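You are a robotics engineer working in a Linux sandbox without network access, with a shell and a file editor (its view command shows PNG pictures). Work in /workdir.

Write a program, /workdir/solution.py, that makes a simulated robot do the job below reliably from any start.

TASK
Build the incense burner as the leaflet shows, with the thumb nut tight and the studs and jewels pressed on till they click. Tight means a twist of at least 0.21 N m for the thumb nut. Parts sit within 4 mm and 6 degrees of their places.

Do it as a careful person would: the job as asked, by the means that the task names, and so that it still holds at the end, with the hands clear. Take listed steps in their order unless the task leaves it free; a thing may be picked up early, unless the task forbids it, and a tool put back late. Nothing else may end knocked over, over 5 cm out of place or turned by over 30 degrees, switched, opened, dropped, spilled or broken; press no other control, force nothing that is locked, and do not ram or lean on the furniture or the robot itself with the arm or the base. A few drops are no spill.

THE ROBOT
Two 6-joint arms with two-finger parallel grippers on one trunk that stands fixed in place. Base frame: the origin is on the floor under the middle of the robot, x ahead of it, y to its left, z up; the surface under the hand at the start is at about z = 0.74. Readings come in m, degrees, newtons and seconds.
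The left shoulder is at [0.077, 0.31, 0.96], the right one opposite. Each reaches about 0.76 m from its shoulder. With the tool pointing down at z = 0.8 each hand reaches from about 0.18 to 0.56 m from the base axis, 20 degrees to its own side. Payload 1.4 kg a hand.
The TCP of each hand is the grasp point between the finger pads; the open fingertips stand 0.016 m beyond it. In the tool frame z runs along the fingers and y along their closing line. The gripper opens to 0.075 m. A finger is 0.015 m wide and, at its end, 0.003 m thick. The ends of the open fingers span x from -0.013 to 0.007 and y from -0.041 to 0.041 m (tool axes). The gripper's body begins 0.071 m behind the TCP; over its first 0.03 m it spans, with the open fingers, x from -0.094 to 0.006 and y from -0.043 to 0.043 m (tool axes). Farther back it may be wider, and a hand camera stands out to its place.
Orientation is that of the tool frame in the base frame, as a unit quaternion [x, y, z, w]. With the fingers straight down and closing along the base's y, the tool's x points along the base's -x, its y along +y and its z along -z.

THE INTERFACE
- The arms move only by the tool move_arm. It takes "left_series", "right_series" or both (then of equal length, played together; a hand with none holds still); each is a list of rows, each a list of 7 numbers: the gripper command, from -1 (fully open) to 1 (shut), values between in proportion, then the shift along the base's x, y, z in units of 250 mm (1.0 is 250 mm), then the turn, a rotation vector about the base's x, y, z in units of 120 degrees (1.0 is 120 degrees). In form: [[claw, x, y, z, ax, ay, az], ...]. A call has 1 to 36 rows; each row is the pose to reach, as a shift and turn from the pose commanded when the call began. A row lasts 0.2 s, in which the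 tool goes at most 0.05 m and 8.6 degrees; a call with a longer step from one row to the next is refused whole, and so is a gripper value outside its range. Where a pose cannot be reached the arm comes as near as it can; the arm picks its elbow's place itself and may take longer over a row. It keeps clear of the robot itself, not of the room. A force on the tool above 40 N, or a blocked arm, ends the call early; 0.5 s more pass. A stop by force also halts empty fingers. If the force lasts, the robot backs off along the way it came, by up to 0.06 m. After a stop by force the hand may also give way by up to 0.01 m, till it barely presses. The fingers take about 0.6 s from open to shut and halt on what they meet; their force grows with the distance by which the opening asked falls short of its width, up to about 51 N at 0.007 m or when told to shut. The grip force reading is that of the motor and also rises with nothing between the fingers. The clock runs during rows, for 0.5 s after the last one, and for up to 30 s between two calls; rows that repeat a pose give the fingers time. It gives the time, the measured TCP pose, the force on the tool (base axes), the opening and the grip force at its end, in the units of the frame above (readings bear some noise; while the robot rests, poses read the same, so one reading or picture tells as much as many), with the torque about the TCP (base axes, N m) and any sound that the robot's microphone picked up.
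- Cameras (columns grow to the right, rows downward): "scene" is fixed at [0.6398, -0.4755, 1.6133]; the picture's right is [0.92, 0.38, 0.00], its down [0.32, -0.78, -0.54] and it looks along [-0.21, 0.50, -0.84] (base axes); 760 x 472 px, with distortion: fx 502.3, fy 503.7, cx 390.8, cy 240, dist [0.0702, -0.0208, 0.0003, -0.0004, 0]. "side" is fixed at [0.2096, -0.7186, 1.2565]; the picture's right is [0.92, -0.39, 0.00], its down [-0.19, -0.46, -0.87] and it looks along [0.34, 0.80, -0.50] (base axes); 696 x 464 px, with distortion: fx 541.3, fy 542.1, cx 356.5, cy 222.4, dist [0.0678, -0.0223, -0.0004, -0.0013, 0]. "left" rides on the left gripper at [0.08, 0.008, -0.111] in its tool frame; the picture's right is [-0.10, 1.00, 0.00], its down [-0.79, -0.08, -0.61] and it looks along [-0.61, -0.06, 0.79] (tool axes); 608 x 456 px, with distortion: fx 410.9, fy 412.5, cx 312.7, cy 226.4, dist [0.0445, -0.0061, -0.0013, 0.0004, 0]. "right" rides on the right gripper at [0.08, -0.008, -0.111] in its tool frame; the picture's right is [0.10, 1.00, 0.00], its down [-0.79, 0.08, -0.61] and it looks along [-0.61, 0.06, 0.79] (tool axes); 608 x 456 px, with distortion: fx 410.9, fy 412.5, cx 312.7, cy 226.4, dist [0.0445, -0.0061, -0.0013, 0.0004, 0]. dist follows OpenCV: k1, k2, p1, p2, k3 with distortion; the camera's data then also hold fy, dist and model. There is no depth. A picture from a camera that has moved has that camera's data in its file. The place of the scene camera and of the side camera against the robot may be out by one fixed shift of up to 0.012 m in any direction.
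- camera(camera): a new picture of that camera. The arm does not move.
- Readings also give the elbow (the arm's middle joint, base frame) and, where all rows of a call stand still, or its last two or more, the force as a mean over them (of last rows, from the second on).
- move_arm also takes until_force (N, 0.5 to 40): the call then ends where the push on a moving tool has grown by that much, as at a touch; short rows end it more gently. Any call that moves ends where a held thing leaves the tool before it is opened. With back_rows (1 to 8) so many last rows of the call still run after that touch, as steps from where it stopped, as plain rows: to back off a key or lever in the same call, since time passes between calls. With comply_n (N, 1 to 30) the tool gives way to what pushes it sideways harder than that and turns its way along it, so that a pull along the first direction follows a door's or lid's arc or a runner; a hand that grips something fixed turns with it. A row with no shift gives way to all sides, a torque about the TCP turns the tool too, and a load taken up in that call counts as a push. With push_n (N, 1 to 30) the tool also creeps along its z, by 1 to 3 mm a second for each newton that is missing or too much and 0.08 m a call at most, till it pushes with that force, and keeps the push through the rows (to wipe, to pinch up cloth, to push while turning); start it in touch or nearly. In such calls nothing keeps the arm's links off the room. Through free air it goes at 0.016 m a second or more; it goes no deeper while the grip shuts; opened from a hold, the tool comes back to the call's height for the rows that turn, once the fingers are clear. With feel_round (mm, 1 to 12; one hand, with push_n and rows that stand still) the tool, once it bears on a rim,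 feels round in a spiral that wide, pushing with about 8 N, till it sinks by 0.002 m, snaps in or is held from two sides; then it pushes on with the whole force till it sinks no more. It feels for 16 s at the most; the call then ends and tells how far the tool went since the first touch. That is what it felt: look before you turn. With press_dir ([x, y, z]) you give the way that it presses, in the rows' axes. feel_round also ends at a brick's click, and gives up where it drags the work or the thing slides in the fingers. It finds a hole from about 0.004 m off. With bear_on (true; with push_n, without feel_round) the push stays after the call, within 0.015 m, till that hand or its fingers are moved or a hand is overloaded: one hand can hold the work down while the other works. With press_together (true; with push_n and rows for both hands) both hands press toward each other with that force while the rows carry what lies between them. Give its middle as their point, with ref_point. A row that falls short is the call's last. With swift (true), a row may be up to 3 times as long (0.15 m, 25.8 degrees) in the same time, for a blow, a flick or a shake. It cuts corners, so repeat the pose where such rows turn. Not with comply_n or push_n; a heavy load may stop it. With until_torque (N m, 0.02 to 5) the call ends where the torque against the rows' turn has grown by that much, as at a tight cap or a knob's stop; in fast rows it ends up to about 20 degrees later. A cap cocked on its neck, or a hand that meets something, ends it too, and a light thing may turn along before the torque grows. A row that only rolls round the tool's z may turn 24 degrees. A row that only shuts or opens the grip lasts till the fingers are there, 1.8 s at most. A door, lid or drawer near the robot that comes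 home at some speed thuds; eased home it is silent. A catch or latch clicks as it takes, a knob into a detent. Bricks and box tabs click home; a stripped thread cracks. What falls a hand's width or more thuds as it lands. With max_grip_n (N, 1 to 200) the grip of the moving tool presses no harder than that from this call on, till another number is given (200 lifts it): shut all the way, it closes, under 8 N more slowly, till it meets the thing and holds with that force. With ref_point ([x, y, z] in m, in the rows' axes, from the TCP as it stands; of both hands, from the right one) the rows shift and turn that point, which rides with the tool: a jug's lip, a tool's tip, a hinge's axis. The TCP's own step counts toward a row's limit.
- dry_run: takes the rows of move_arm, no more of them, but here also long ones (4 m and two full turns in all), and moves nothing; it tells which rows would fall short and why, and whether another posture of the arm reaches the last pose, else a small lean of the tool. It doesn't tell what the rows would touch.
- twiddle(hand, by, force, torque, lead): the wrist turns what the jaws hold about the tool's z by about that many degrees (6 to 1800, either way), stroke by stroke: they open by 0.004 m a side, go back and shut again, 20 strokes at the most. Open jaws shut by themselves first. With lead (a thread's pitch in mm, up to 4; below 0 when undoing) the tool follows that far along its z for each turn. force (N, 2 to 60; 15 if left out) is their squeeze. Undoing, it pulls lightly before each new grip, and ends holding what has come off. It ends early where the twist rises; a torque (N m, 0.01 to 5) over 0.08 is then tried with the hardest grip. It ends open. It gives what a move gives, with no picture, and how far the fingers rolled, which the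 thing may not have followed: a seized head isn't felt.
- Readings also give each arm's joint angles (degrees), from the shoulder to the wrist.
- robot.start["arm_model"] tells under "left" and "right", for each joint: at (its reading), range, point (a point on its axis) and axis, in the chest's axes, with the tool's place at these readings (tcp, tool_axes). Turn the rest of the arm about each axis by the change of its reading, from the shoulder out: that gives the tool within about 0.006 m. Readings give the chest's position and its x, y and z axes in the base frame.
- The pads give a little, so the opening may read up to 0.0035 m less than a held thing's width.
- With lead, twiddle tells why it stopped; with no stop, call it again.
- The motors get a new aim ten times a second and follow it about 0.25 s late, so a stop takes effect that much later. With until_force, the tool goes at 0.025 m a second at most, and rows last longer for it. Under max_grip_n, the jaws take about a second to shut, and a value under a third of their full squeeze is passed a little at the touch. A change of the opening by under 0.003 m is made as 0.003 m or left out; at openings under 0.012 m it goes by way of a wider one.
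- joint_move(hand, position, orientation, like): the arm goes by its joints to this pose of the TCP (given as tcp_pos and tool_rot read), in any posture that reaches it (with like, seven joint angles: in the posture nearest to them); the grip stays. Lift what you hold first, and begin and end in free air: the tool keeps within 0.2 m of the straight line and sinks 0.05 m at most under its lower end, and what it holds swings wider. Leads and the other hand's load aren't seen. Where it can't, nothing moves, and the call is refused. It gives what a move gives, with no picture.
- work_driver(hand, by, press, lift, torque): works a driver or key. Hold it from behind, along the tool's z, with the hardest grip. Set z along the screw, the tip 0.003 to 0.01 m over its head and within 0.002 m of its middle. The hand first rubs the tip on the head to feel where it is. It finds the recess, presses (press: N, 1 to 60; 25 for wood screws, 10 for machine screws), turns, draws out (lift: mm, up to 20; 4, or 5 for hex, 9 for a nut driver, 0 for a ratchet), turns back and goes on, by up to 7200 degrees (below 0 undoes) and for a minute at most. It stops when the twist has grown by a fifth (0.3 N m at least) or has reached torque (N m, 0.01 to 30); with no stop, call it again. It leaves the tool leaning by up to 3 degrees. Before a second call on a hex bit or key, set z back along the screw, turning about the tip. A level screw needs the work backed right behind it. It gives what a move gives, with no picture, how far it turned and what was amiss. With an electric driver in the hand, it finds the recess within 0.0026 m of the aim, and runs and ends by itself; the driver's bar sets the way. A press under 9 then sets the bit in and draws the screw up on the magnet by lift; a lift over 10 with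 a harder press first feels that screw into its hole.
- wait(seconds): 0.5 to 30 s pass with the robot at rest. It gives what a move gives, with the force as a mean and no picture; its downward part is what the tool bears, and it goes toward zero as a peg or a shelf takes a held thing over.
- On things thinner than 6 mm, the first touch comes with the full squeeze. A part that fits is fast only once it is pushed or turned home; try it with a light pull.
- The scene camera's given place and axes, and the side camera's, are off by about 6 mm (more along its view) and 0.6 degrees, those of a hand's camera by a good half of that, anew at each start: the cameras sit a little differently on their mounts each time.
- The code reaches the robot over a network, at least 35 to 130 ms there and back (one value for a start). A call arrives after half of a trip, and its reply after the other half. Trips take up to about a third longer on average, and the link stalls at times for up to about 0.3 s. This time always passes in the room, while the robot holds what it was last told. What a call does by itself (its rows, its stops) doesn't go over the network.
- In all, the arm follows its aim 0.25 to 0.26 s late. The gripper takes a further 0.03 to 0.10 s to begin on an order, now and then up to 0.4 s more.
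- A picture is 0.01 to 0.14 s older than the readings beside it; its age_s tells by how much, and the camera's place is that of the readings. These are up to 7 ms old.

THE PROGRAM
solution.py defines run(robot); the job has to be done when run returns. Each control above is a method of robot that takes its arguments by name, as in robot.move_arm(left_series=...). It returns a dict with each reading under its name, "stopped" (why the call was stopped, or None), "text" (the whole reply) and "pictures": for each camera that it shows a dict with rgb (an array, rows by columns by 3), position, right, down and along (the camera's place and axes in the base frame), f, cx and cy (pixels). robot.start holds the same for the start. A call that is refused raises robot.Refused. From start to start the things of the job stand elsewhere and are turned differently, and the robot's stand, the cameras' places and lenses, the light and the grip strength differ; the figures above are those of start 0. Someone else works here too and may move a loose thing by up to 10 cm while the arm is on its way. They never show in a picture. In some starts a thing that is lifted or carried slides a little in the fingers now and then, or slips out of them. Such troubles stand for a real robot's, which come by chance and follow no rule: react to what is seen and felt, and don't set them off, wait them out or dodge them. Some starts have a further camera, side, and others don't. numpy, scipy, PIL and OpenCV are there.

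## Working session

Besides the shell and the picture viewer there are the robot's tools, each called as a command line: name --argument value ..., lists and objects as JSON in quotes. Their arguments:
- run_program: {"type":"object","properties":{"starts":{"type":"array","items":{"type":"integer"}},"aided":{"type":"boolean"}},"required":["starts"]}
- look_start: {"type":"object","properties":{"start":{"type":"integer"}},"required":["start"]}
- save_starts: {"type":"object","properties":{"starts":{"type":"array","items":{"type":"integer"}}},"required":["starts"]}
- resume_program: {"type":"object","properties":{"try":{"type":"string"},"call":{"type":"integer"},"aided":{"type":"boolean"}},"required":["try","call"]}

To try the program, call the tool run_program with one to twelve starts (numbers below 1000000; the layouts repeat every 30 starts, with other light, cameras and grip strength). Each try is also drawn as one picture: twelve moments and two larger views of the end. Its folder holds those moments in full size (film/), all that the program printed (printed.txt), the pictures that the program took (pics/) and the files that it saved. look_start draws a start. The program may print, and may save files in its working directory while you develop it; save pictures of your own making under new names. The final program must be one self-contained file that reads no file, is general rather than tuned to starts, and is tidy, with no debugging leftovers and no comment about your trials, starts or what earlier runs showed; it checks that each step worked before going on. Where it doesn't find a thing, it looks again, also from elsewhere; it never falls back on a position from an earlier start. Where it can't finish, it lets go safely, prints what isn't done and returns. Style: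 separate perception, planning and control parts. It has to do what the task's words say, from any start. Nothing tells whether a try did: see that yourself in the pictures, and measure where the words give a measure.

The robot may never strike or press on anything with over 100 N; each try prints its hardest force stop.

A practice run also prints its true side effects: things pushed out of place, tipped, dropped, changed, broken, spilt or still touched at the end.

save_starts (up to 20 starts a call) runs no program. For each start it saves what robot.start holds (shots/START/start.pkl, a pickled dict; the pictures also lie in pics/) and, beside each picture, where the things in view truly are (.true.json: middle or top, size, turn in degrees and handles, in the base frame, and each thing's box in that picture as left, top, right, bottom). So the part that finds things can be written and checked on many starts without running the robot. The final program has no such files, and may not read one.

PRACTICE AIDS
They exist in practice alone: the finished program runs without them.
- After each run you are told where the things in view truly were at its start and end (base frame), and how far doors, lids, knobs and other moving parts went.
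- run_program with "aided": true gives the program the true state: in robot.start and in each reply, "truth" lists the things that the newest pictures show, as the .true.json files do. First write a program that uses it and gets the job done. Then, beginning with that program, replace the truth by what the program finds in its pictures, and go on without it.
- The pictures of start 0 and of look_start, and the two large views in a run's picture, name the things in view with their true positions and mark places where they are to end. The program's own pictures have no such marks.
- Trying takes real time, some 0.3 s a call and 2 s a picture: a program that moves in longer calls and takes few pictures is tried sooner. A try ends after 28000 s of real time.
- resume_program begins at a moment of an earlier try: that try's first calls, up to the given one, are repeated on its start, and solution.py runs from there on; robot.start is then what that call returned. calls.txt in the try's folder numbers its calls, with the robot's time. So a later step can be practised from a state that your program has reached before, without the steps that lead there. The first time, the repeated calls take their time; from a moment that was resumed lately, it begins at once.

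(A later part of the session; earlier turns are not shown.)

```bash
cd /workdir && cat src/e_picture.py src/f_detect.py
```

```text
# =============================================================================
# Perception: pictures and outline fitting
# =============================================================================


class Picture:
    """One camera picture with its lens and its nominal place."""

    def __init__(self, name, data):
        self.name = name
        self.focal = np.array([data['f'], data.get('fy', data['f'])], float)
        self.middle = np.array([data['cx'], data['cy']], float)
        self.distortion = np.array(data.get('dist', np.zeros(5)), float)
        self.nominal = shift(*data['position'])
        u, _, vt = np.linalg.svd(np.array([data['right'], data['down'], data['along']], float).T)
        self.nominal[:3, :3] = u @ vt
        rgb = np.asarray(data['rgb'], np.float32)
        self.height, self.width = rgb.shape[:2]
        self.rgb = cv2.GaussianBlur(rgb, (0, 0), 0.7)
        self.finger_gap = None
        self.mount = None
        self.finger_masks = {}

    def project(self, points):
        """Pixels of points given in the camera's frame."""
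        flat = points[..., :2] / np.maximum(points[..., 2:], 1e-3)
        x, y = flat[..., 0], flat[..., 1]
        k1, k2, p1, p2 = self.distortion[:4]
        r2 = np.minimum(x * x + y * y, 2.0)
        radial = 1 + r2 * (k1 + k2 * r2)
        bent = np.stack([x * radial + 2 * p1 * x * y + p2 * (r2 + 2 * x * x),
                         y * radial + 2 * p2 * x * y + p1 * (r2 + 2 * y * y)], -1)
        return bent * self.focal + self.middle

    def rays(self, pixels):
        """Unit directions, in the camera's frame, through pixels."""
        rays = np.ones(np.shape(pixels)[:-1] + (3,))
        rays[..., :2] = (pixels - self.middle) / self.focal
        for _ in range(3):
            rays[..., :2] += (pixels - self.project(rays)) / self.focal
        return unit(rays)

    def contains(self, pixels, border=2):
        return ((pixels >= border) & (pixels <= [self.width - 1 - border, self.height - 1 - border])).all(-1)

    def lookup(self, image, pixels):
        columns = np.clip(pixels[..., 0] + 0.5, 0, self.width - 1).astype(int)
        return image[np.clip(pixels[..., 1] + 0.5, 0, self.height - 1).astype(int), columns]

    def mask_fingers(self, mount, gap):
        """Marks where a hand's own fingers are in its picture."""
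        self.mount, self.finger_gap = mount, gap
        for sign in (-1, 1):
            mask = np.zeros((self.height, self.width), np.uint8)
            for corners in (FINGER_OUTLINE[:5], np.concatenate([FINGER_OUTLINE[[0, 4, 5]], FINGER_BASE])):
                pixels = self.project(apply(inverse(mount), (corners + [0, gap / 2, 0]) * [1, sign, 1]))
                cv2.fillConvexPoly(mask, cv2.convexHull(np.round(pixels).astype(np.int32)), 1)
            self.finger_masks[sign] = cv2.dilate(mask, np.ones((5, 5), np.uint8)).astype(bool)

    def shows(self, points):
        """Which points of the camera's frame lie in the picture and not behind the hand."""
        pixels = self.project(points)
        shown = self.contains(pixels) & (points[..., 2] > 0.03)
        if self.mount is not None:
            local, eye = apply(self.mount, points), self.mount[:3, 3]
            sight = local - eye
            shown &= sight[..., 2] > -0.68 * sight[..., 0]
            for sign, mask in self.finger_masks.items():
                between = (sign * local[..., 1] < self.finger_gap / 2 + 0.5 * MM) & (local[..., 2] < 0.04)
                between &= sign * (0.85 * local[..., 1] + 0.15 * eye[1]) < self.finger_gap / 2 - 0.5 * MM
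                shown &= between | ~self.lookup(mask, pixels)
        return shown

    def edge_strength(self, pixels, normals, offsets):
        """Contrast across edges, at offsets along their normals; a change of hue counts extra."""
        step = offsets[1] - offsets[0]
        pad = max(1, round(1 / step))
        reach = offsets[0] + step * np.arange(-pad, len(offsets) + pad)
        sideways = normals[:, ::-1] * [1, -1]
        line = (pixels[:, None] + normals[:, None] * reach[:, None]).astype(np.float32)
        colour = sum(cv2.remap(self.rgb, line + (sideways[:, None] * k).astype(np.float32), None, cv2.INTER_LINEAR,
                               borderMode=cv2.BORDER_REPLICATE) for k in (-1.2, 0, 1.2)) / 3
        return contrast(colour[:, :-2 * pad], colour[:, 2 * pad:], colour.mean((1, 2))[:, None])


def contrast(before, after, brightness):
    change, hue = after - before, unit(after + before + 4)
    lighter = np.einsum('...k,...k->...', change, hue)
    other = np.maximum(np.einsum('...k,...k->...', change, change) - lighter ** 2, 0)
    return np.sqrt(lighter ** 2 + 12 * other) / (brightness + 30)


class Outline:
    """Edge points of a model, as a picture should show them, and how they move with the model's pose."""

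    def __init__(self, picture, pose, points, tangents, outward):
        placed = apply(pose, points)
        self.pixels = picture.project(placed)
        slopes = (picture.project(placed[:, None] + np.eye(3) * 1e-5) - self.pixels[:, None]) / 1e-5
        along = unit(np.einsum('nk,nkj->nj', tangents @ pose[:3, :3].T, slopes))
        self.normals = along[:, ::-1] * [1, -1]
        by_shift = np.einsum('nkj,nj->nk', slopes, self.normals)
        swelling = np.sign(np.einsum('nk,nk->n', by_shift, outward @ pose[:3, :3].T))
        self.jacobian = np.column_stack([by_shift, np.cross(placed - pose[:3, 3], by_shift), swelling])

    def match(self, picture, reach):
        """For each point, the offset of the edge that answers to it, and a weight from 0 to 1."""
        offsets = np.arange(-reach - 1, reach + 1.01, 0.5)
        strength = picture.edge_strength(self.pixels, self.normals, offsets)
        left, middle, right = strength[:, :-2], strength[:, 1:-1], strength[:, 2:]
        peaks = middle * ((middle >= left) & (middle > right))
        best = (peaks / (peaks + 0.5) * np.exp(-0.5 * (offsets[1:-1] / (0.6 * reach)) ** 2)).argmax(1)
        a, b, c, peak = (v[np.arange(len(best)), best] for v in (left, middle, right, peaks))
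        between = np.clip(0.5 * (a - c) / np.minimum(a - 2 * b + c, -1e-9), -0.5, 0.5)
        return offsets[1:-1][best] + 0.5 * between, peak ** 2 / (peak ** 2 + 0.15 ** 2)


class Fit:
    """A pose in a camera's frame at which a model's outline lies on the picture's edges."""

    INDEPENDENT_POINTS = 30
    PIXEL_NOISE = 0.5
    SWELLING = 0.35

    def __init__(self, picture, outline_at, start, prior, covariance, reaches=(7, 5, 3, 2, 2)):
        self.pose, self.support, self.count = start, 0.0, 0
        self.information, self.pull = np.zeros((6, 6)), np.zeros(6)
        stiffness = np.zeros((7, 7))
        stiffness[:6, :6], stiffness[6, 6] = np.linalg.inv(covariance), self.SWELLING ** -2
        swelling = 0.0
        for number, reach in enumerate(reaches):
            if number in (0, len(reaches) - 2):
                model = outline_at(self.pose)
                self.count = len(model[0])
            if self.count < 12:
                return
            self.outline = Outline(picture, self.pose, *model)
            offsets, weights = self.outline.match(picture, reach)
            jacobian = self.outline.jacobian
            away = np.append(twist_between(prior, self.pose), 0)
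            step = np.append(np.zeros(6), swelling)
            share = min(1.0, self.INDEPENDENT_POINTS / (weights.sum() + 1e-6)) / self.PIXEL_NOISE ** 2
            for scale in (reach / 2, reach / 3, reach / 4):
                misses = offsets - jacobian @ step
                trust = share * weights / (1 + (misses / scale) ** 2)
                normal, pull = jacobian.T @ (jacobian * trust[:, None]), jacobian.T @ (offsets * trust)
                step = np.linalg.solve(normal + stiffness, pull - stiffness @ away)
            self.pose, swelling = twisted(self.pose, step[:6]), step[6]
        self.misses, self.weights = offsets - jacobian @ step, weights
        self.support = float(np.mean(weights * np.exp(-0.5 * (self.misses / 0.9) ** 2)))
        coupling = normal[:6, 6] / (normal[6, 6] + stiffness[6, 6])
        self.information = normal[:6, :6] - np.outer(coupling, normal[6, :6])
        self.pull = pull[:6] - coupling * pull[6] - self.information @ step[:6]
        away = twist_between(prior, self.pose)
        self.surprise = math.sqrt(away @ stiffness[:6, :6] @ away)
        self.merit = self.support - 0.003 * self.surprise ** 2


def edge_maps(picture, low, high, tolerance):
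    """For eight edge directions, how well a patch of the picture shows such an edge near each pixel."""
    patch = picture.rgb[low[1]:high[1], low[0]:high[0]]
    hue = unit(patch + 2).astype(np.float32)
    slopes = [cv2.Sobel(patch, cv2.CV_32F, *order, scale=0.25) for order in ((1, 0), (0, 1))]
    lighter = [np.einsum('ijk,ijk->ij', s, hue) for s in slopes]
    scale = (cv2.blur(patch, (9, 9)).mean(2) + 30) ** 2
    xx, xy, yy = ((12 * np.einsum('ijk,ijk->ij', slopes[i], slopes[j]) - 11 * lighter[i] * lighter[j]) / scale
                  for i, j in ((0, 0), (0, 1), (1, 1)))
    power = np.sqrt((xx - yy) ** 2 + 4 * xy ** 2) + 1e-9
    clear = power / (power + 0.15 ** 2)
    window = np.ones((2 * int(tolerance / 2) + 1,) * 2, np.uint8)
    maps = np.zeros((8, patch.shape[0] + 2, patch.shape[1] + 2), np.float32)
    for k in range(8):
        agreement = ((xx - yy) * math.cos(k * math.pi / 4) + 2 * xy * math.sin(k * math.pi / 4)) / power
        near = cv2.dilate(clear * np.maximum(agreement, 0) ** 3, window)
        maps[k, 1:-1, 1:-1] = cv2.GaussianBlur(near, (0, 0), 0.5 * tolerance)
    return maps


def search_outline(picture, model, pose, covariance, wanted=3, sigmas=3.0):
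    """Poses, within the prior's spread, at which the model's outline lies best on edges."""
    picked = np.linspace(0, len(model[0]) - 1, min(len(model[0]), 90)).astype(int)
    points, tangents, outward = (column[picked] for column in model)
    outline = Outline(picture, pose, points, tangents, outward)
    root = np.linalg.cholesky(covariance)
    flow = np.stack([picture.project(apply(twisted(pose, 0.01 * twist), points)) - outline.pixels
                     for twist in root.T], -1) / 0.01
    _, singular, basis = np.linalg.svd(flow.mean(0))
    sliding, bending = basis[:2], basis[2:]
    _, amplitude, mix = np.linalg.svd((flow @ bending.T).reshape(-1, 4) / math.sqrt(len(points)), False)
    bending = mix @ bending

    def lattice(sizes, cell):
        axes = [np.arange(-int(sigmas * s / cell), int(sigmas * s / cell) + 1) * cell / max(s, 1e-9) for s in sizes]
        nodes = np.stack(np.meshgrid(*axes), -1).reshape(-1, len(sizes))
        return nodes[np.linalg.norm(nodes, axis=1) <= sigmas]

    tolerance = 1.5
    while True:
        slides, bends = lattice(singular, tolerance) @ sliding, lattice(amplitude, 1.3 * tolerance) @ bending
        if len(slides) * len(bends) < 15000:
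            break
        tolerance *= 1.25
    shifts, shapes = slides @ flow.mean(0).T, outline.pixels + np.einsum('njk,bk->bnj', flow, bends)
    limit = np.array([picture.width, picture.height])
    low = np.clip(shapes.min((0, 1)) + shifts.min(0) - 4, 0, limit - 4).astype(int)
    high = np.clip(shapes.max((0, 1)) + shifts.max(0) + 5, low + 4, limit).astype(int)
    maps = edge_maps(picture, low, high, tolerance)
    bins = np.round(np.arctan2(outline.normals[:, 1], outline.normals[:, 0]) * 8 / math.pi).astype(int) % 8
    scores = np.empty((len(bends), len(slides)))
    for i, pixels in enumerate(shapes):
        cells = np.clip(pixels + shifts[:, None] - low + 1.5, 0, high - low + 1).astype(int)
        scores[i] = maps[bins, cells[..., 1], cells[..., 0]].mean(1)
    scores -= 0.004 * ((bends ** 2).sum(1)[:, None] + (slides ** 2).sum(1))
    found, top = [], scores.max()
    while len(found) < wanted and scores.max() > max(0.75 * top, 0.05):
        i, j = np.unravel_index(scores.argmax(), scores.shape)
        found.append(twisted(pose, root @ (bends[i] + slides[j])))
        alike = np.sqrt(((shapes - shapes[i]) ** 2).sum(2).mean(1)) < 2.2 * tolerance
        scores[np.ix_(alike, np.linalg.norm(shifts - shifts[j], axis=1) < 2.2 * tolerance)] = -1
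    return found


def fit_outline(picture, outline_at, pose, covariance, rounds=3):
    """The best fit of a model near a prior pose, or None if too little of it is in view."""
    best, centre, region = None, pose, covariance
    for _ in range(rounds):
        model = outline_at(centre)
        starts = search_outline(picture, model, centre, region) if len(model[0]) >= 12 else []
        fits = [Fit(picture, outline_at, start, pose, covariance) for start in starts]
        fit = max((f for f in fits if f.support > 0), key=lambda f: f.merit, default=None)
        if fit is None or (best is not None and fit.merit < best.merit + 0.015):
            break
        best, centre = fit, fit.pose
        slopes = fit.outline.jacobian[:, :6]
        region = np.linalg.inv(np.linalg.inv(covariance) + slopes.T @ slopes / len(slopes) / 1.2 ** 2)
    return best


def find_mount(shots, nominal):
    """A hand camera's place in the tool's frame, from pictures of the fingers at known gaps."""
    def finger_edges(gap):
        corners = FINGER_OUTLINE[0 if gap > 0.05 else 2:] + [0, gap / 2, 0]
        lines = [along_polyline(corners * [1, sign, 1], 2.8 * MM) for sign in (-1, 1)]
        points, tangents = (np.concatenate(column) for column in zip(*lines))
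        return lambda pose: (points, tangents, 0 * points)

    pose = inverse(nominal)
    covariance = lever(pose[:3, 3]) @ np.diag(spread([3, 2.5, 4], 0.25) ** 2) @ lever(pose[:3, 3]).T
    for picture, gap in shots:
        fit = fit_outline(picture, finger_edges(gap), pose, covariance)
        if fit is not None and fit.support > 0.45:
            pose, covariance = fit.pose, np.linalg.inv(np.linalg.inv(covariance) + fit.information)
    return inverse(pose)


# =============================================================================
# Perception: finding parts on the table
# =============================================================================

WORK_AREA = np.array([[0.14, -0.64], [0.84, 0.78]])

# Where each material lies in (log red/green, log blue/green), counted from the table's colour.
MATERIAL_CHROMA = {
    TABLE: [(-0.2, 0.06), (0.03, 0.03), (0.02, -0.05), (-0.2, -0.15)],
    BRASS: [(0.12, -0.36), (0.22, -1.6), (1.0, -1.6), (0.52, -0.62), (0.3, -0.42)],
    WOOD: [(0.36, -0.1), (0.58, -0.12), (0.8, -0.5), (0.68, -0.48), (0.5, -0.24)],
    CREAM: [(0.24, -0.16), (0.33, -0.16), (0.5, -0.48), (0.38, -0.46), (0.2, -0.27)],
    RED: [(0.75, 0.1), (2.4, 0.4), (2.4, -0.6), (0.95, -0.45)],
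    GREY: [(0.14, 0.03), (0.3, 0.03), (0.3, -0.07), (0.14, -0.05)],
}

# How a part may lie: the angle of its axis from the vertical; the later ones only after a fall.
USUAL_TILTS = {'stud': (145, 90)}
FALLEN_TILTS = {'stud': (63,), 'jewel': (90, 128, 180), 'band': (90,), 'bead': (45, 90), 'neck': (45, 180),
                'capital': (40, 139, 180), 'nut': (40, 90, 180), 'body': (96.3, 180), 'liner': (62, 180),
                'grate': (127, 180), 'lid': (58, 119)}


def _likeness_table():
    layers = []
    for corners in MATERIAL_CHROMA.values():
        outside = np.ones((300, 300), np.uint8)
        cv2.fillPoly(outside, [np.round((np.array(corners) + [0.5, 2.0]) * 100).astype(np.int32)], 0)
        layers.append(np.exp(-0.5 * (cv2.distanceTransform(outside, cv2.DIST_L2, 5) / 4.5) ** 2))
    return np.stack(layers, -1)


LIKENESS = _likeness_table()


def resting(shape, tilt, yaw):
    """The pose of a part that lies on the table with its middle over the origin."""
    pose = turn_z(yaw) @ turn_y(tilt)
    middle = apply(pose, shape.centre)
    return moved(pose, [-middle[0], -middle[1], TABLE_Z - apply(pose, shape.edges[:, 0])[:, 2].min()])


def lying_spread(shape, pose, shift_mm, turn_deg):
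    """Covariance of a part that lies on the table; the spin of an upright round part does not count."""
    spins = shape.period or abs(pose[2, 2]) < 0.98
    return np.diag(spread([shift_mm, shift_mm, 0.2], [0.15, 0.15, turn_deg if spins else 0.1]) ** 2)


class TableView:
    """What a picture shows of the table top, in terms of materials."""

    DIRECTIONS = np.array([[math.cos(a), math.sin(a)] for a in np.arange(12) * math.pi / 6])

    def __init__(self, picture, camera, blocked):
        self.picture, self.camera = picture, camera
        self.pixels = np.stack(np.meshgrid(np.arange(picture.width), np.arange(picture.height)), -1)
        self.rays = cv2.resize(picture.rays(self.pixels[::4, ::4] + 1.5), (picture.width, picture.height))
        ground = self.ground(self.rays)
        self.open = picture.shows(apply(inverse(camera), ground)) & ~blocked
        self.within = ((ground[..., :2] > WORK_AREA[0]) & (ground[..., :2] < WORK_AREA[1])).all(-1)
        logs = np.log(picture.rgb + 6)
        chroma = logs[..., ::2] - logs[..., 1:2]
        sample = chroma[self.open & self.within & (chroma[..., 0] < -0.07) & (np.abs(chroma[..., 1]) < 0.2)][::7]
        table = np.zeros(2)
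        if len(sample) > 100:
            table = np.median(sample[sample[:, 0] < np.percentile(sample[:, 0], 15) + 0.08], 0)
        cells = np.clip((chroma - table + [0.505, 2.005]) * 100, 0, 299).astype(int)
        self.likeness = LIKENESS[cells[..., 1], cells[..., 0]]
        glare = 0.8 * (picture.rgb[..., 0] > 240)
        for material in (BRASS, CREAM, GREY):
            self.likeness[..., material] = np.maximum(self.likeness[..., material], glare)
        red, brass = self.likeness[..., RED], self.likeness[..., BRASS]
        self.gem = np.maximum(red, brass * cv2.dilate(red, np.ones((15, 15), np.uint8)))

    def ground(self, rays, level=TABLE_Z):
        sight = rays @ self.camera[:3, :3].T
        return self.camera[:3, 3] + sight * (level - self.camera[2, 3]) / np.minimum(sight[..., 2:], -0.02)

    def to_pixels(self, points):
        return self.picture.project(apply(inverse(self.camera), points))

    def material(self, shape, tilt):
        return self.gem if shape.name == 'jewel' and tilt < 45 else self.likeness[..., shape.solids[0].colour]

    def colour_scores(self, material, clouds):
        """For each placed cloud: is it filled with the material, and is there bare table round it?"""
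        pixels = self.to_pixels(clouds)
        hull = np.take_along_axis(pixels, (pixels @ self.DIRECTIONS.T).argmax(1)[..., None], 1)
        middle = (hull.max(1, keepdims=True) + hull.min(1, keepdims=True)) / 2
        border = np.concatenate([hull, (hull + np.roll(hull, 1, 1)) / 2], 1) - middle
        rings = ((material, np.concatenate([0.82 * border, 0.55 * border], 1)),
                 (self.likeness[..., TABLE], 1.12 * border + 2.5 * unit(border)))
        score = 1.0
        for image, offsets in rings:
            valid = self.picture.lookup(self.open, middle + offsets)
            total = (self.picture.lookup(image, middle + offsets) * valid).sum(1)
            score = score * total / np.maximum(valid.sum(1), 0.65 * valid.shape[1])
        return score

    def colour_score(self, shape, pose):
        material = self.material(shape, angle_between(pose[:3, 2], UP))
        return float(self.colour_scores(material, apply(pose, shape.bulk)[None])[0])

    def places(self, shape, rest, rays):
        """The shifts that bring a resting part's bulk onto each ray."""
        cloud = apply(rest, shape.bulk)
        middle = (cloud.min(0) + cloud.max(0)) / 2
        return self.ground(rays, middle[2]) - middle

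    def proposals(self, shape, tilt, wanted):
        """Pairs of a resting pose and a ray on which the colours suggest a part of this shape."""
        material = self.material(shape, tilt)
        seeds = self.pixels[self.open & self.within & (cv2.blur(material, (9, 9)) > 0.15)]
        rays = self.picture.lookup(self.rays, seeds)
        cells = np.round(self.ground(rays)[:, :2] / (min(shape.radius, 0.05) / 5)) @ [1, 4096]
        rays = rays[np.unique(cells, return_index=True)[1]]
        span = shape.period if tilt in (0, 180) else 360
        yaws = np.arange(0, span or 1, 90 if shape.size < 0.02 else 15)
        found = []
        for yaw in yaws if len(rays) else ():
            rest = resting(shape, tilt, yaw)
            places = self.places(shape, rest, rays)
            scores = self.colour_scores(material, places[:, None] + apply(rest, shape.bulk))
            found += [(scores[i], rest, rays[i], places[i]) for i in np.flatnonzero(scores > 0.3)]
        kept = []
        for entry in sorted(found, key=lambda e: -e[0]):
            if len(kept) < wanted and all(norm(entry[3] - other[3]) > shape.radius for other in kept):
                kept.append(entry)
        return [entry[1:3] for entry in kept]

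    def bare(self, points):
        """Which points lie where the picture shows nothing but table."""
        local = apply(inverse(self.camera), points)
        clear = self.open & (self.likeness[..., TABLE] > 0.6)
        return self.picture.shows(local) & self.picture.lookup(clear, self.picture.project(local))

    def cover(self, shape, pose):
        """Takes a part that has been recognised out of the search."""
        mask = np.zeros(self.open.shape, np.uint8)
        for hull in shape.hulls:
            cv2.fillConvexPoly(mask, cv2.convexHull(self.to_pixels(apply(pose, hull)).astype(np.int32)), 1)
        self.open &= cv2.dilate(mask, np.ones((5, 5), np.uint8)) == 0
```

```bash
cd /workdir && cat src/g_belief.py src/h_world.py
```

```text
# =============================================================================
# Perception: where everything is, as one Kalman filter over a tree of frames
# =============================================================================


class Frame:
    """Something with an uncertain pose in its parent's frame; the room has no frame of its own."""

    def __init__(self, parent, local):
        self.parent, self.local = parent, local

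    @property
    def pose(self):
        return self.local if self.parent is None else self.parent.pose @ self.local

    def sensitivity(self):
        return np.eye(6)

    def correct(self, change):
        self.local = twisted(self.local, change)

    def rides_on(self, frame):
        return self is frame or (self.parent is not None and self.parent.rides_on(frame))


class Thing(Frame):
    def __init__(self, shape, pose):
        super().__init__(None, pose)
        self.shape, self.name = shape, shape.name
        self.evidence = self.closest_look = 0.0

    @property
    def middle(self):
        return apply(self.pose, self.shape.centre)


class Hand(Frame):
    """The true tool frame: the joints' readings plus unknown offsets and the sag under gravity."""

    def __init__(self, side):
        super().__init__(Frame(None, shift(*arm_base(side))), np.eye(4))
        self.side, self.gap = side, FULL_GAP
        self.joints, self.offsets = np.zeros(6), np.zeros(6)

    def bend(self, joints):
        return self.offsets + JOINT_SAG * gravity_torques(self.side, joints)

    def read(self, joints):
        self.joints, self.true_joints = joints, joints + self.bend(joints)
        self.local = moved(tool_pose(self.side, self.true_joints), -arm_base(self.side))

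    def sensitivity(self):
        return arm_jacobian(self.side, self.true_joints)

    def correct(self, change):
        self.offsets = self.offsets + np.degrees(change)
        self.read(self.joints)

    @property
    def stand(self):
        """Carries the arm's model to where the arm truly stands."""
        return self.parent.local @ shift(*-arm_base(self.side))

    def pose_at(self, joints):
        return self.stand @ tool_pose(self.side, joints + self.bend(joints))

    def joints_for(self, pose, margin=0.0):
        """The readings at which the tool truly has this pose, or None if it is out of reach."""
        joints = solve_joints(self.side, inverse(self.stand) @ pose, -10)
        if joints is None or joint_margin(joints - self.offsets) < margin:
            return None
        return joints - self.bend(joints - self.offsets)

    def balls(self, joints=None, gap=None):
        tool, points, _ = arm_chain(self.side, self.true_joints + (0 if joints is None else joints - self.joints))
        hand = carried(tool, hand_balls(self.gap if gap is None else gap))
        return carried(self.stand, np.concatenate([hand, link_balls(points)]))


class Belief:
    def __init__(self):
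        self.frames, self.covariance = [], np.zeros((0, 0))

    def _slot(self, frame):
        first = 6 * self.frames.index(frame)
        return slice(first, first + 6)

    def add(self, frame, covariance):
        self.frames.append(frame)
        self.covariance = np.pad(self.covariance, (0, 6))
        self.loosen(frame, covariance)
        return frame

    def remove(self, frame):
        slot = self._slot(frame)
        self.covariance = np.delete(np.delete(self.covariance, slot, 0), slot, 1)
        self.frames.remove(frame)

    def loosen(self, frame, covariance):
        self.covariance[self._slot(frame), self._slot(frame)] += covariance

    def reset(self, frame, parent, local, covariance):
        self.remove(frame)
        frame.parent, frame.local = parent, local
        self.add(frame, covariance)

    def _jacobian(self, frame, point):
        """How the twist of a frame, taken about a point in the room's axes, depends on the state."""
        jacobian = np.zeros((6, len(self.covariance)))
        while frame is not None:
            axes = np.eye(3) if frame.parent is None else frame.parent.pose[:3, :3]
            jacobian[:, self._slot(frame)] = lever(point - frame.pose[:3, 3]) @ twist_axes(axes) @ frame.sensitivity()
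            frame = frame.parent
        return jacobian

    def _relative(self, frame, base):
        pose, base_pose = frame.pose, np.eye(4) if base is None else base.pose
        jacobian = self._jacobian(frame, pose[:3, 3]) - self._jacobian(base, pose[:3, 3])
        return inverse(base_pose) @ pose, twist_axes(base_pose[:3, :3].T) @ jacobian

    def expect(self, frame, base):
        """The pose of one frame in another, with its covariance."""
        pose, jacobian = self._relative(frame, base)
        return pose, jacobian @ self.covariance @ jacobian.T

    def observe(self, frame, base, pose, information, pull=0.0):
        """Takes in a measurement of one frame's pose in another."""
        applied = np.zeros(len(self.covariance))
        for _ in range(3):
            expected, jacobian = self._relative(frame, base)
            shared = self.covariance @ jacobian.T
            gain = shared @ np.linalg.inv(np.eye(6) + information @ jacobian @ shared)
            change = gain @ (information @ (twist_between(expected, pose) + jacobian @ applied) + pull)
            for each, step in zip(self.frames, (change - applied).reshape(-1, 6)):
                each.correct(step)
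            applied = change
        self.covariance -= gain @ information @ shared.T
        self.covariance = (self.covariance + self.covariance.T) / 2

    def attach(self, frame, parent):
        """Lets a frame ride on another one from now on, where it is."""
        local, jacobian = self._relative(frame, parent)
        slot = self._slot(frame)
        self.covariance[slot] = jacobian @ self.covariance
        self.covariance[:, slot] = self.covariance @ jacobian.T
        frame.parent, frame.local = parent, local


def behind_balls(eye, points, balls):
    """Which points are hidden from the eye by any of the balls."""
    sight, centres = points - eye, balls[:, :3] - eye
    length = np.linalg.norm(sight, axis=1, keepdims=True)
    along = (sight / length) @ centres.T
    return (((centres ** 2).sum(1) - along ** 2 < balls[:, 3] ** 2) & (along > 0) & (along < length)).any(1)


class World:
    """The arms, the cameras, the things and the table, as far as the pictures have shown them."""

    CELL = 0.01
    MODEL_ERROR = np.diag(spread(0.25, 0.15) ** 2)

    def __init__(self):
        self.belief = Belief()
        self.hands = {side: Hand(side) for side in SIDES}
        for hand in self.hands.values():
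            self.belief.add(hand.parent, np.diag(spread([8, 8, 3.5], 0.6) ** 2))
            self.belief.add(hand, np.diag(np.radians([0.3, 0.5, 0.5, 2.9, 1.7, 2.5]) ** 2))
        self.cameras, self.candidates, self.things = {}, [], []
        self.foot = None
        axes = [np.arange(low, high, self.CELL) for low, high in WORK_AREA.T]
        self.cells = np.stack(np.meshgrid(*axes, [TABLE_Z], indexing='ij'), -1)[:, :, 0]
        self.seen_bare = np.zeros(self.cells.shape[:2], int)

    def read_arm(self, side, joints, gap):
        hand = self.hands[side]
        travel = min(1.0, np.abs(joints - hand.joints).max() / 40)
        hand.gap = gap
        hand.read(joints)
        self.belief.loosen(hand, travel * np.eye(6) * math.radians(0.12) ** 2)
        self.belief.loosen(hand.parent, travel * np.diag(spread(0.6, 0) ** 2))

    def add_camera(self, picture, mount=None):
        if mount is None:
            frame, sigmas = Frame(None, picture.nominal), spread(8, 0.6)
        else:
            frame, sigmas = Frame(self.hands[picture.name], mount), spread(0.15, 0.03)
        self.cameras[picture.name] = self.belief.add(frame, np.diag(sigmas ** 2))

    def named(self, name):
        return [thing for thing in self.things if thing.name == name]

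    def is_loose(self, thing):
        return thing.parent is None and thing is not self.foot

    def missing(self):
        return [name for name, count in COUNTS.items() if len(self.named(name)) < count]

    def _other_arms(self, picture):
        return np.concatenate([hand.balls() for side, hand in self.hands.items() if side != picture.name])

    def _outline_source(self, picture, shape, others):
        """A function from a pose in the camera's frame to those edges of the shape that are in sight."""
        camera, balls = self.cameras[picture.name].pose, self._other_arms(picture) + [0, 0, 0, 1.2 * MM]
        eye = camera[:3, 3]

        def outline_at(pose):
            model = shape.outline(inverse(pose)[:3, 3])
            points = apply(camera @ pose, model[0])
            seen = picture.shows(apply(pose, model[0])) & ~behind_balls(eye, points, balls)
            lifted = points + unit(eye - points) * 1.5 * MM
            for other in others:
                near = seen & behind_balls(eye, eye + 2 * (points - eye), np.append(other.middle, other.shape.size)[None])
                if near.any():
                    to_other = inverse(other.pose)
                    seen[near] = ~other.shape.hides(apply(to_other, eye), apply(to_other, lifted[near]))
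            return [column[seen] for column in model]
        return outline_at

    def fit(self, picture, thing, doubt=0.0, pose=None):
        """Fits a thing's outline near its expected pose, or near `pose`; `doubt` is in the room's axes."""
        camera = self.cameras[picture.name]
        expected, covariance = self.belief.expect(thing, camera)
        if pose is not None:
            expected = inverse(camera.pose) @ pose
        if picture.shows(apply(expected, thing.shape.cloud)).mean() < 0.15:
            return None
        axes = twist_axes(camera.pose[:3, :3].T)
        others = [other for other in self.things if other is not thing]
        return fit_outline(picture, self._outline_source(picture, thing.shape, others), expected,
                           covariance + axes @ (doubt + self.MODEL_ERROR) @ axes.T)

    def accept(self, picture, thing, fit):
        soften = np.linalg.inv(np.eye(6) + fit.information @ self.MODEL_ERROR / 4)
        pose = thing.shape.alike(fit.pose, inverse(self.cameras[picture.name].pose) @ thing.pose)
        self.belief.observe(thing, self.cameras[picture.name], pose, soften @ fit.information, soften @ fit.pull)

    def track(self, picture, thing, least=0.45):
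        """Updates a thing from a picture; tells whether it was seen where it should be."""
        fit = self.fit(picture, thing)
        if fit is None or fit.merit < least:
            return False
        self.accept(picture, thing, fit)
        return True

    def table_view(self, picture):
        camera = self.cameras[picture.name].pose
        blocked = np.zeros((picture.height, picture.width), np.uint8)
        for *centre, radius in carried(inverse(camera), self._other_arms(picture)):
            if centre[2] > 0.6 * norm(centre):
                pixel = picture.project(np.array(centre))
                cv2.circle(blocked, (int(pixel[0]), int(pixel[1])), int(picture.focal[0] * radius / centre[2] + 3), 1, -1)
        return TableView(picture, camera, blocked > 0)

    def _examine(self, picture, view, shape, rest, ray):
        """Fits a proposal's outline; gives its score and the fit."""
        camera = self.cameras[picture.name]
        loosely_turned = shape.size < 0.02 and abs(rest[2, 2]) < 0.98
        best = 0.0, None
        for turn in (0, 90, 180, 270) if loosely_turned else (0,):
            turned = turn_z(turn) @ rest
            trial = Thing(shape, moved(turned, view.places(shape, turned, ray)))
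            self.belief.add(trial, lying_spread(shape, turned, 100, 22 if loosely_turned else 7))
            pose, covariance = self.belief.expect(trial, camera)
            self.belief.remove(trial)
            information = np.linalg.inv(covariance + self.MODEL_ERROR)
            information[:3, :3] += (np.eye(3) - np.outer(ray, ray)) / (shape.radius / 9 + 1 * MM) ** 2
            others = [other for other in self.things if norm(other.middle - trial.middle) > 0.8 * other.shape.size + 0.01]
            fit = fit_outline(picture, self._outline_source(picture, shape, others), pose, np.linalg.inv(information), 2)
            if fit is not None:
                score = fit.merit * math.sqrt(view.colour_score(shape, view.camera @ fit.pose))
                best = max(best, (score, fit), key=lambda entry: entry[0])
        return best

    def _enter(self, picture, shape, score, fit):
        """Books a recognised part, as a known one if one lies there."""
        camera = self.cameras[picture.name]
        pose, look = camera.pose @ fit.pose, picture.focal[0] * shape.radius / norm(fit.pose[:3, 3])
        for thing in self.candidates:
            if thing.shape is shape and self.is_loose(thing):
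                expected, covariance = self.belief.expect(thing, camera)
                away = twist_between(expected, shape.alike(fit.pose, expected))
                if norm(away[:3]) < 3 * math.sqrt(np.trace(covariance[:3, :3])) + shape.radius + 5 * MM:
                    break
        else:
            thing = self.belief.add(Thing(shape, pose), lying_spread(shape, pose, 50, 20))
            self.candidates.append(thing)
            away, covariance = np.zeros(6), 0
        agrees = away @ np.linalg.solve(covariance + np.diag(spread(1.5, 2) ** 2), away) < 25
        if not thing.evidence or (not agrees and look > 0.7 * thing.closest_look):
            self.lay(thing, pose, 50, 20)
            agrees = True
        if agrees:
            self.accept(picture, thing, fit)
        thing.evidence += score ** 3 * min(look, 25)
        thing.closest_look = max(thing.closest_look, look)

    def lay(self, thing, pose, shift_mm, turn_deg):
        """Takes a thing to lie on the table, in the resting pose that is nearest to `pose`."""
        shape, tilt = thing.shape, angle_between(pose[:3, 2], UP)
        tilt = min(USUAL_TILTS.get(shape.name, (0,)) + FALLEN_TILTS.get(shape.name, ()), key=lambda t: abs(t - tilt))
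        rest = resting(shape, tilt, heading(pose[:3, 0] if tilt in (0, 180) else pose[:3, 2]))
        rest = shape.alike(moved(rest, apply(pose, shape.centre) * [1, 1, 0]), pose)
        self.belief.reset(thing, None, rest, lying_spread(shape, rest, shift_mm, turn_deg))

    def seize(self, thing, hand, tool):
        """Takes a thing to be held: the pads centre it and square it up. `tool` is the grasp in its frame."""
        self.belief.attach(thing, hand)
        pad = shift(*PAD)
        squared = np.array([0, 1, 0, 1, 0, 1])
        error = twist_between(pad, thing.local @ tool @ pad) * squared
        pose = pad @ inverse(twisted(pad, error)) @ thing.local
        self.belief.loosen(thing, self.slack(thing, spread([0.4, 5, 0.4], [6, 1.2, 6])))
        to_pad = lever(PAD - thing.local[:3, 3])
        self.belief.observe(thing, hand, pose, to_pad.T @ np.diag(squared / spread(0.2, 1) ** 2) @ to_pad)

    @staticmethod
    def slack(thing, sigmas):
        """Covariance of a held thing that may shift and turn about the pads."""
        from_pad = lever(thing.local[:3, 3] - PAD)
        return from_pad @ np.diag(sigmas ** 2) @ from_pad.T

    def _choose_things(self):
        """Keeps the best-attested candidates that neither overlap nor exceed the kit's counts."""
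        self.things = []
        for thing in sorted(self.candidates, key=lambda t: (self.is_loose(t), -t.evidence)):
            overlaps = self.is_loose(thing) and any(
                other.parent is None and norm((other.middle - thing.middle)[:2])
                < 0.7 * (min(other.shape.high[:2]) + min(thing.shape.high[:2])) for other in self.things)
            if not overlaps and len(self.named(thing.name)) < COUNTS[thing.name]:
                self.things.append(thing)

    def forget(self, thing):
        self.candidates.remove(thing)
        self.belief.remove(thing)
        self._choose_things()

    def drop_vanished(self, view):
        """Forgets loose things in whose place the picture shows bare table."""
        for thing in list(filter(self.is_loose, self.candidates)):
            _, covariance = self.belief.expect(thing, self.cameras[view.picture.name])
            certain = np.trace(covariance[:3, :3]) < (0.7 * thing.shape.radius) ** 2
            if certain and view.bare((apply(thing.pose, thing.shape.cloud) * 3 + thing.middle) / 4).mean() > 0.9:
                self.forget(thing)

    def detect(self, picture, fallen=()):
        """Finds the parts that lie on the table; those named in `fallen` may lie any way up."""
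        view, camera = self.table_view(picture), self.cameras[picture.name]
        unexplained = view.open.copy()
        for thing in self.things:
            if not self.is_loose(thing) and apply(inverse(view.camera), thing.middle)[2] > thing.shape.size:
                view.cover(thing.shape, thing.pose)
        proposals = [(shape, rest, ray) for name, shape in SHAPES.items()
                     for tilt in USUAL_TILTS.get(name, (0,)) + (FALLEN_TILTS.get(name, ()) if name in fallen else ())
                     for rest, ray in view.proposals(shape, tilt, COUNTS[name] + 2)
                     if sum(not self.is_loose(t) for t in self.named(name)) < COUNTS[name]]
        while proposals:
            poses = [moved(rest, view.places(shape, rest, ray)) for shape, rest, ray in proposals]
            colours = np.array([view.colour_score(p[0], pose) for p, pose in zip(proposals, poses)])
            first = np.argmax((colours > 0.35) * (colours + 4 * np.array([p[0].radius for p in proposals])))
            if colours[first] <= 0.35:
                break
            shape, _, ray = proposals[first]
            cone = 0.7 * shape.radius / norm(poses[first][:3, 3] - view.camera[:3, 3])
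            rivals = [i for i, p in enumerate(proposals) if norm(p[2] - ray) < cone and colours[i] > 0.72 * colours[first]]
            (score, fit), shape = max(((self._examine(picture, view, *proposals[i]), proposals[i][0]) for i in rivals),
                                      key=lambda entry: entry[0][0])
            proposals = [p for i, p in enumerate(proposals) if i not in rivals and colours[i] > 0.2]
            if score > 0.45:
                view.cover(shape, view.camera @ fit.pose)
                self._enter(picture, shape, score, fit)
                self._choose_things()
                view.camera = camera.pose
        view.open = unexplained
        self.drop_vanished(view)

    def find_foot(self, picture):
        """Looks all over a picture for the foot, which may bear parts by now; tells whether it was found."""
        foot, view, last = self.foot, self.table_view(picture), self.foot.pose
        found = []
        for rest, ray in view.proposals(foot.shape, 0, 3):
            self.lay(foot, foot.shape.alike(moved(rest, view.places(foot.shape, rest, ray)), last), 12, 7)
            found.append((self.fit(picture, foot), foot.pose))
        found = [(fit, pose) for fit, pose in found if fit is not None and fit.merit > 0.45]
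        fit, pose = max(found, key=lambda entry: entry[0].merit, default=(None, last))
        self.lay(foot, pose, 12, 7)
        if fit is not None:
            self.accept(picture, foot, fit)
        return fit is not None

    def map_table(self, picture):
        self.seen_bare += self.table_view(picture).bare(self.cells)
```

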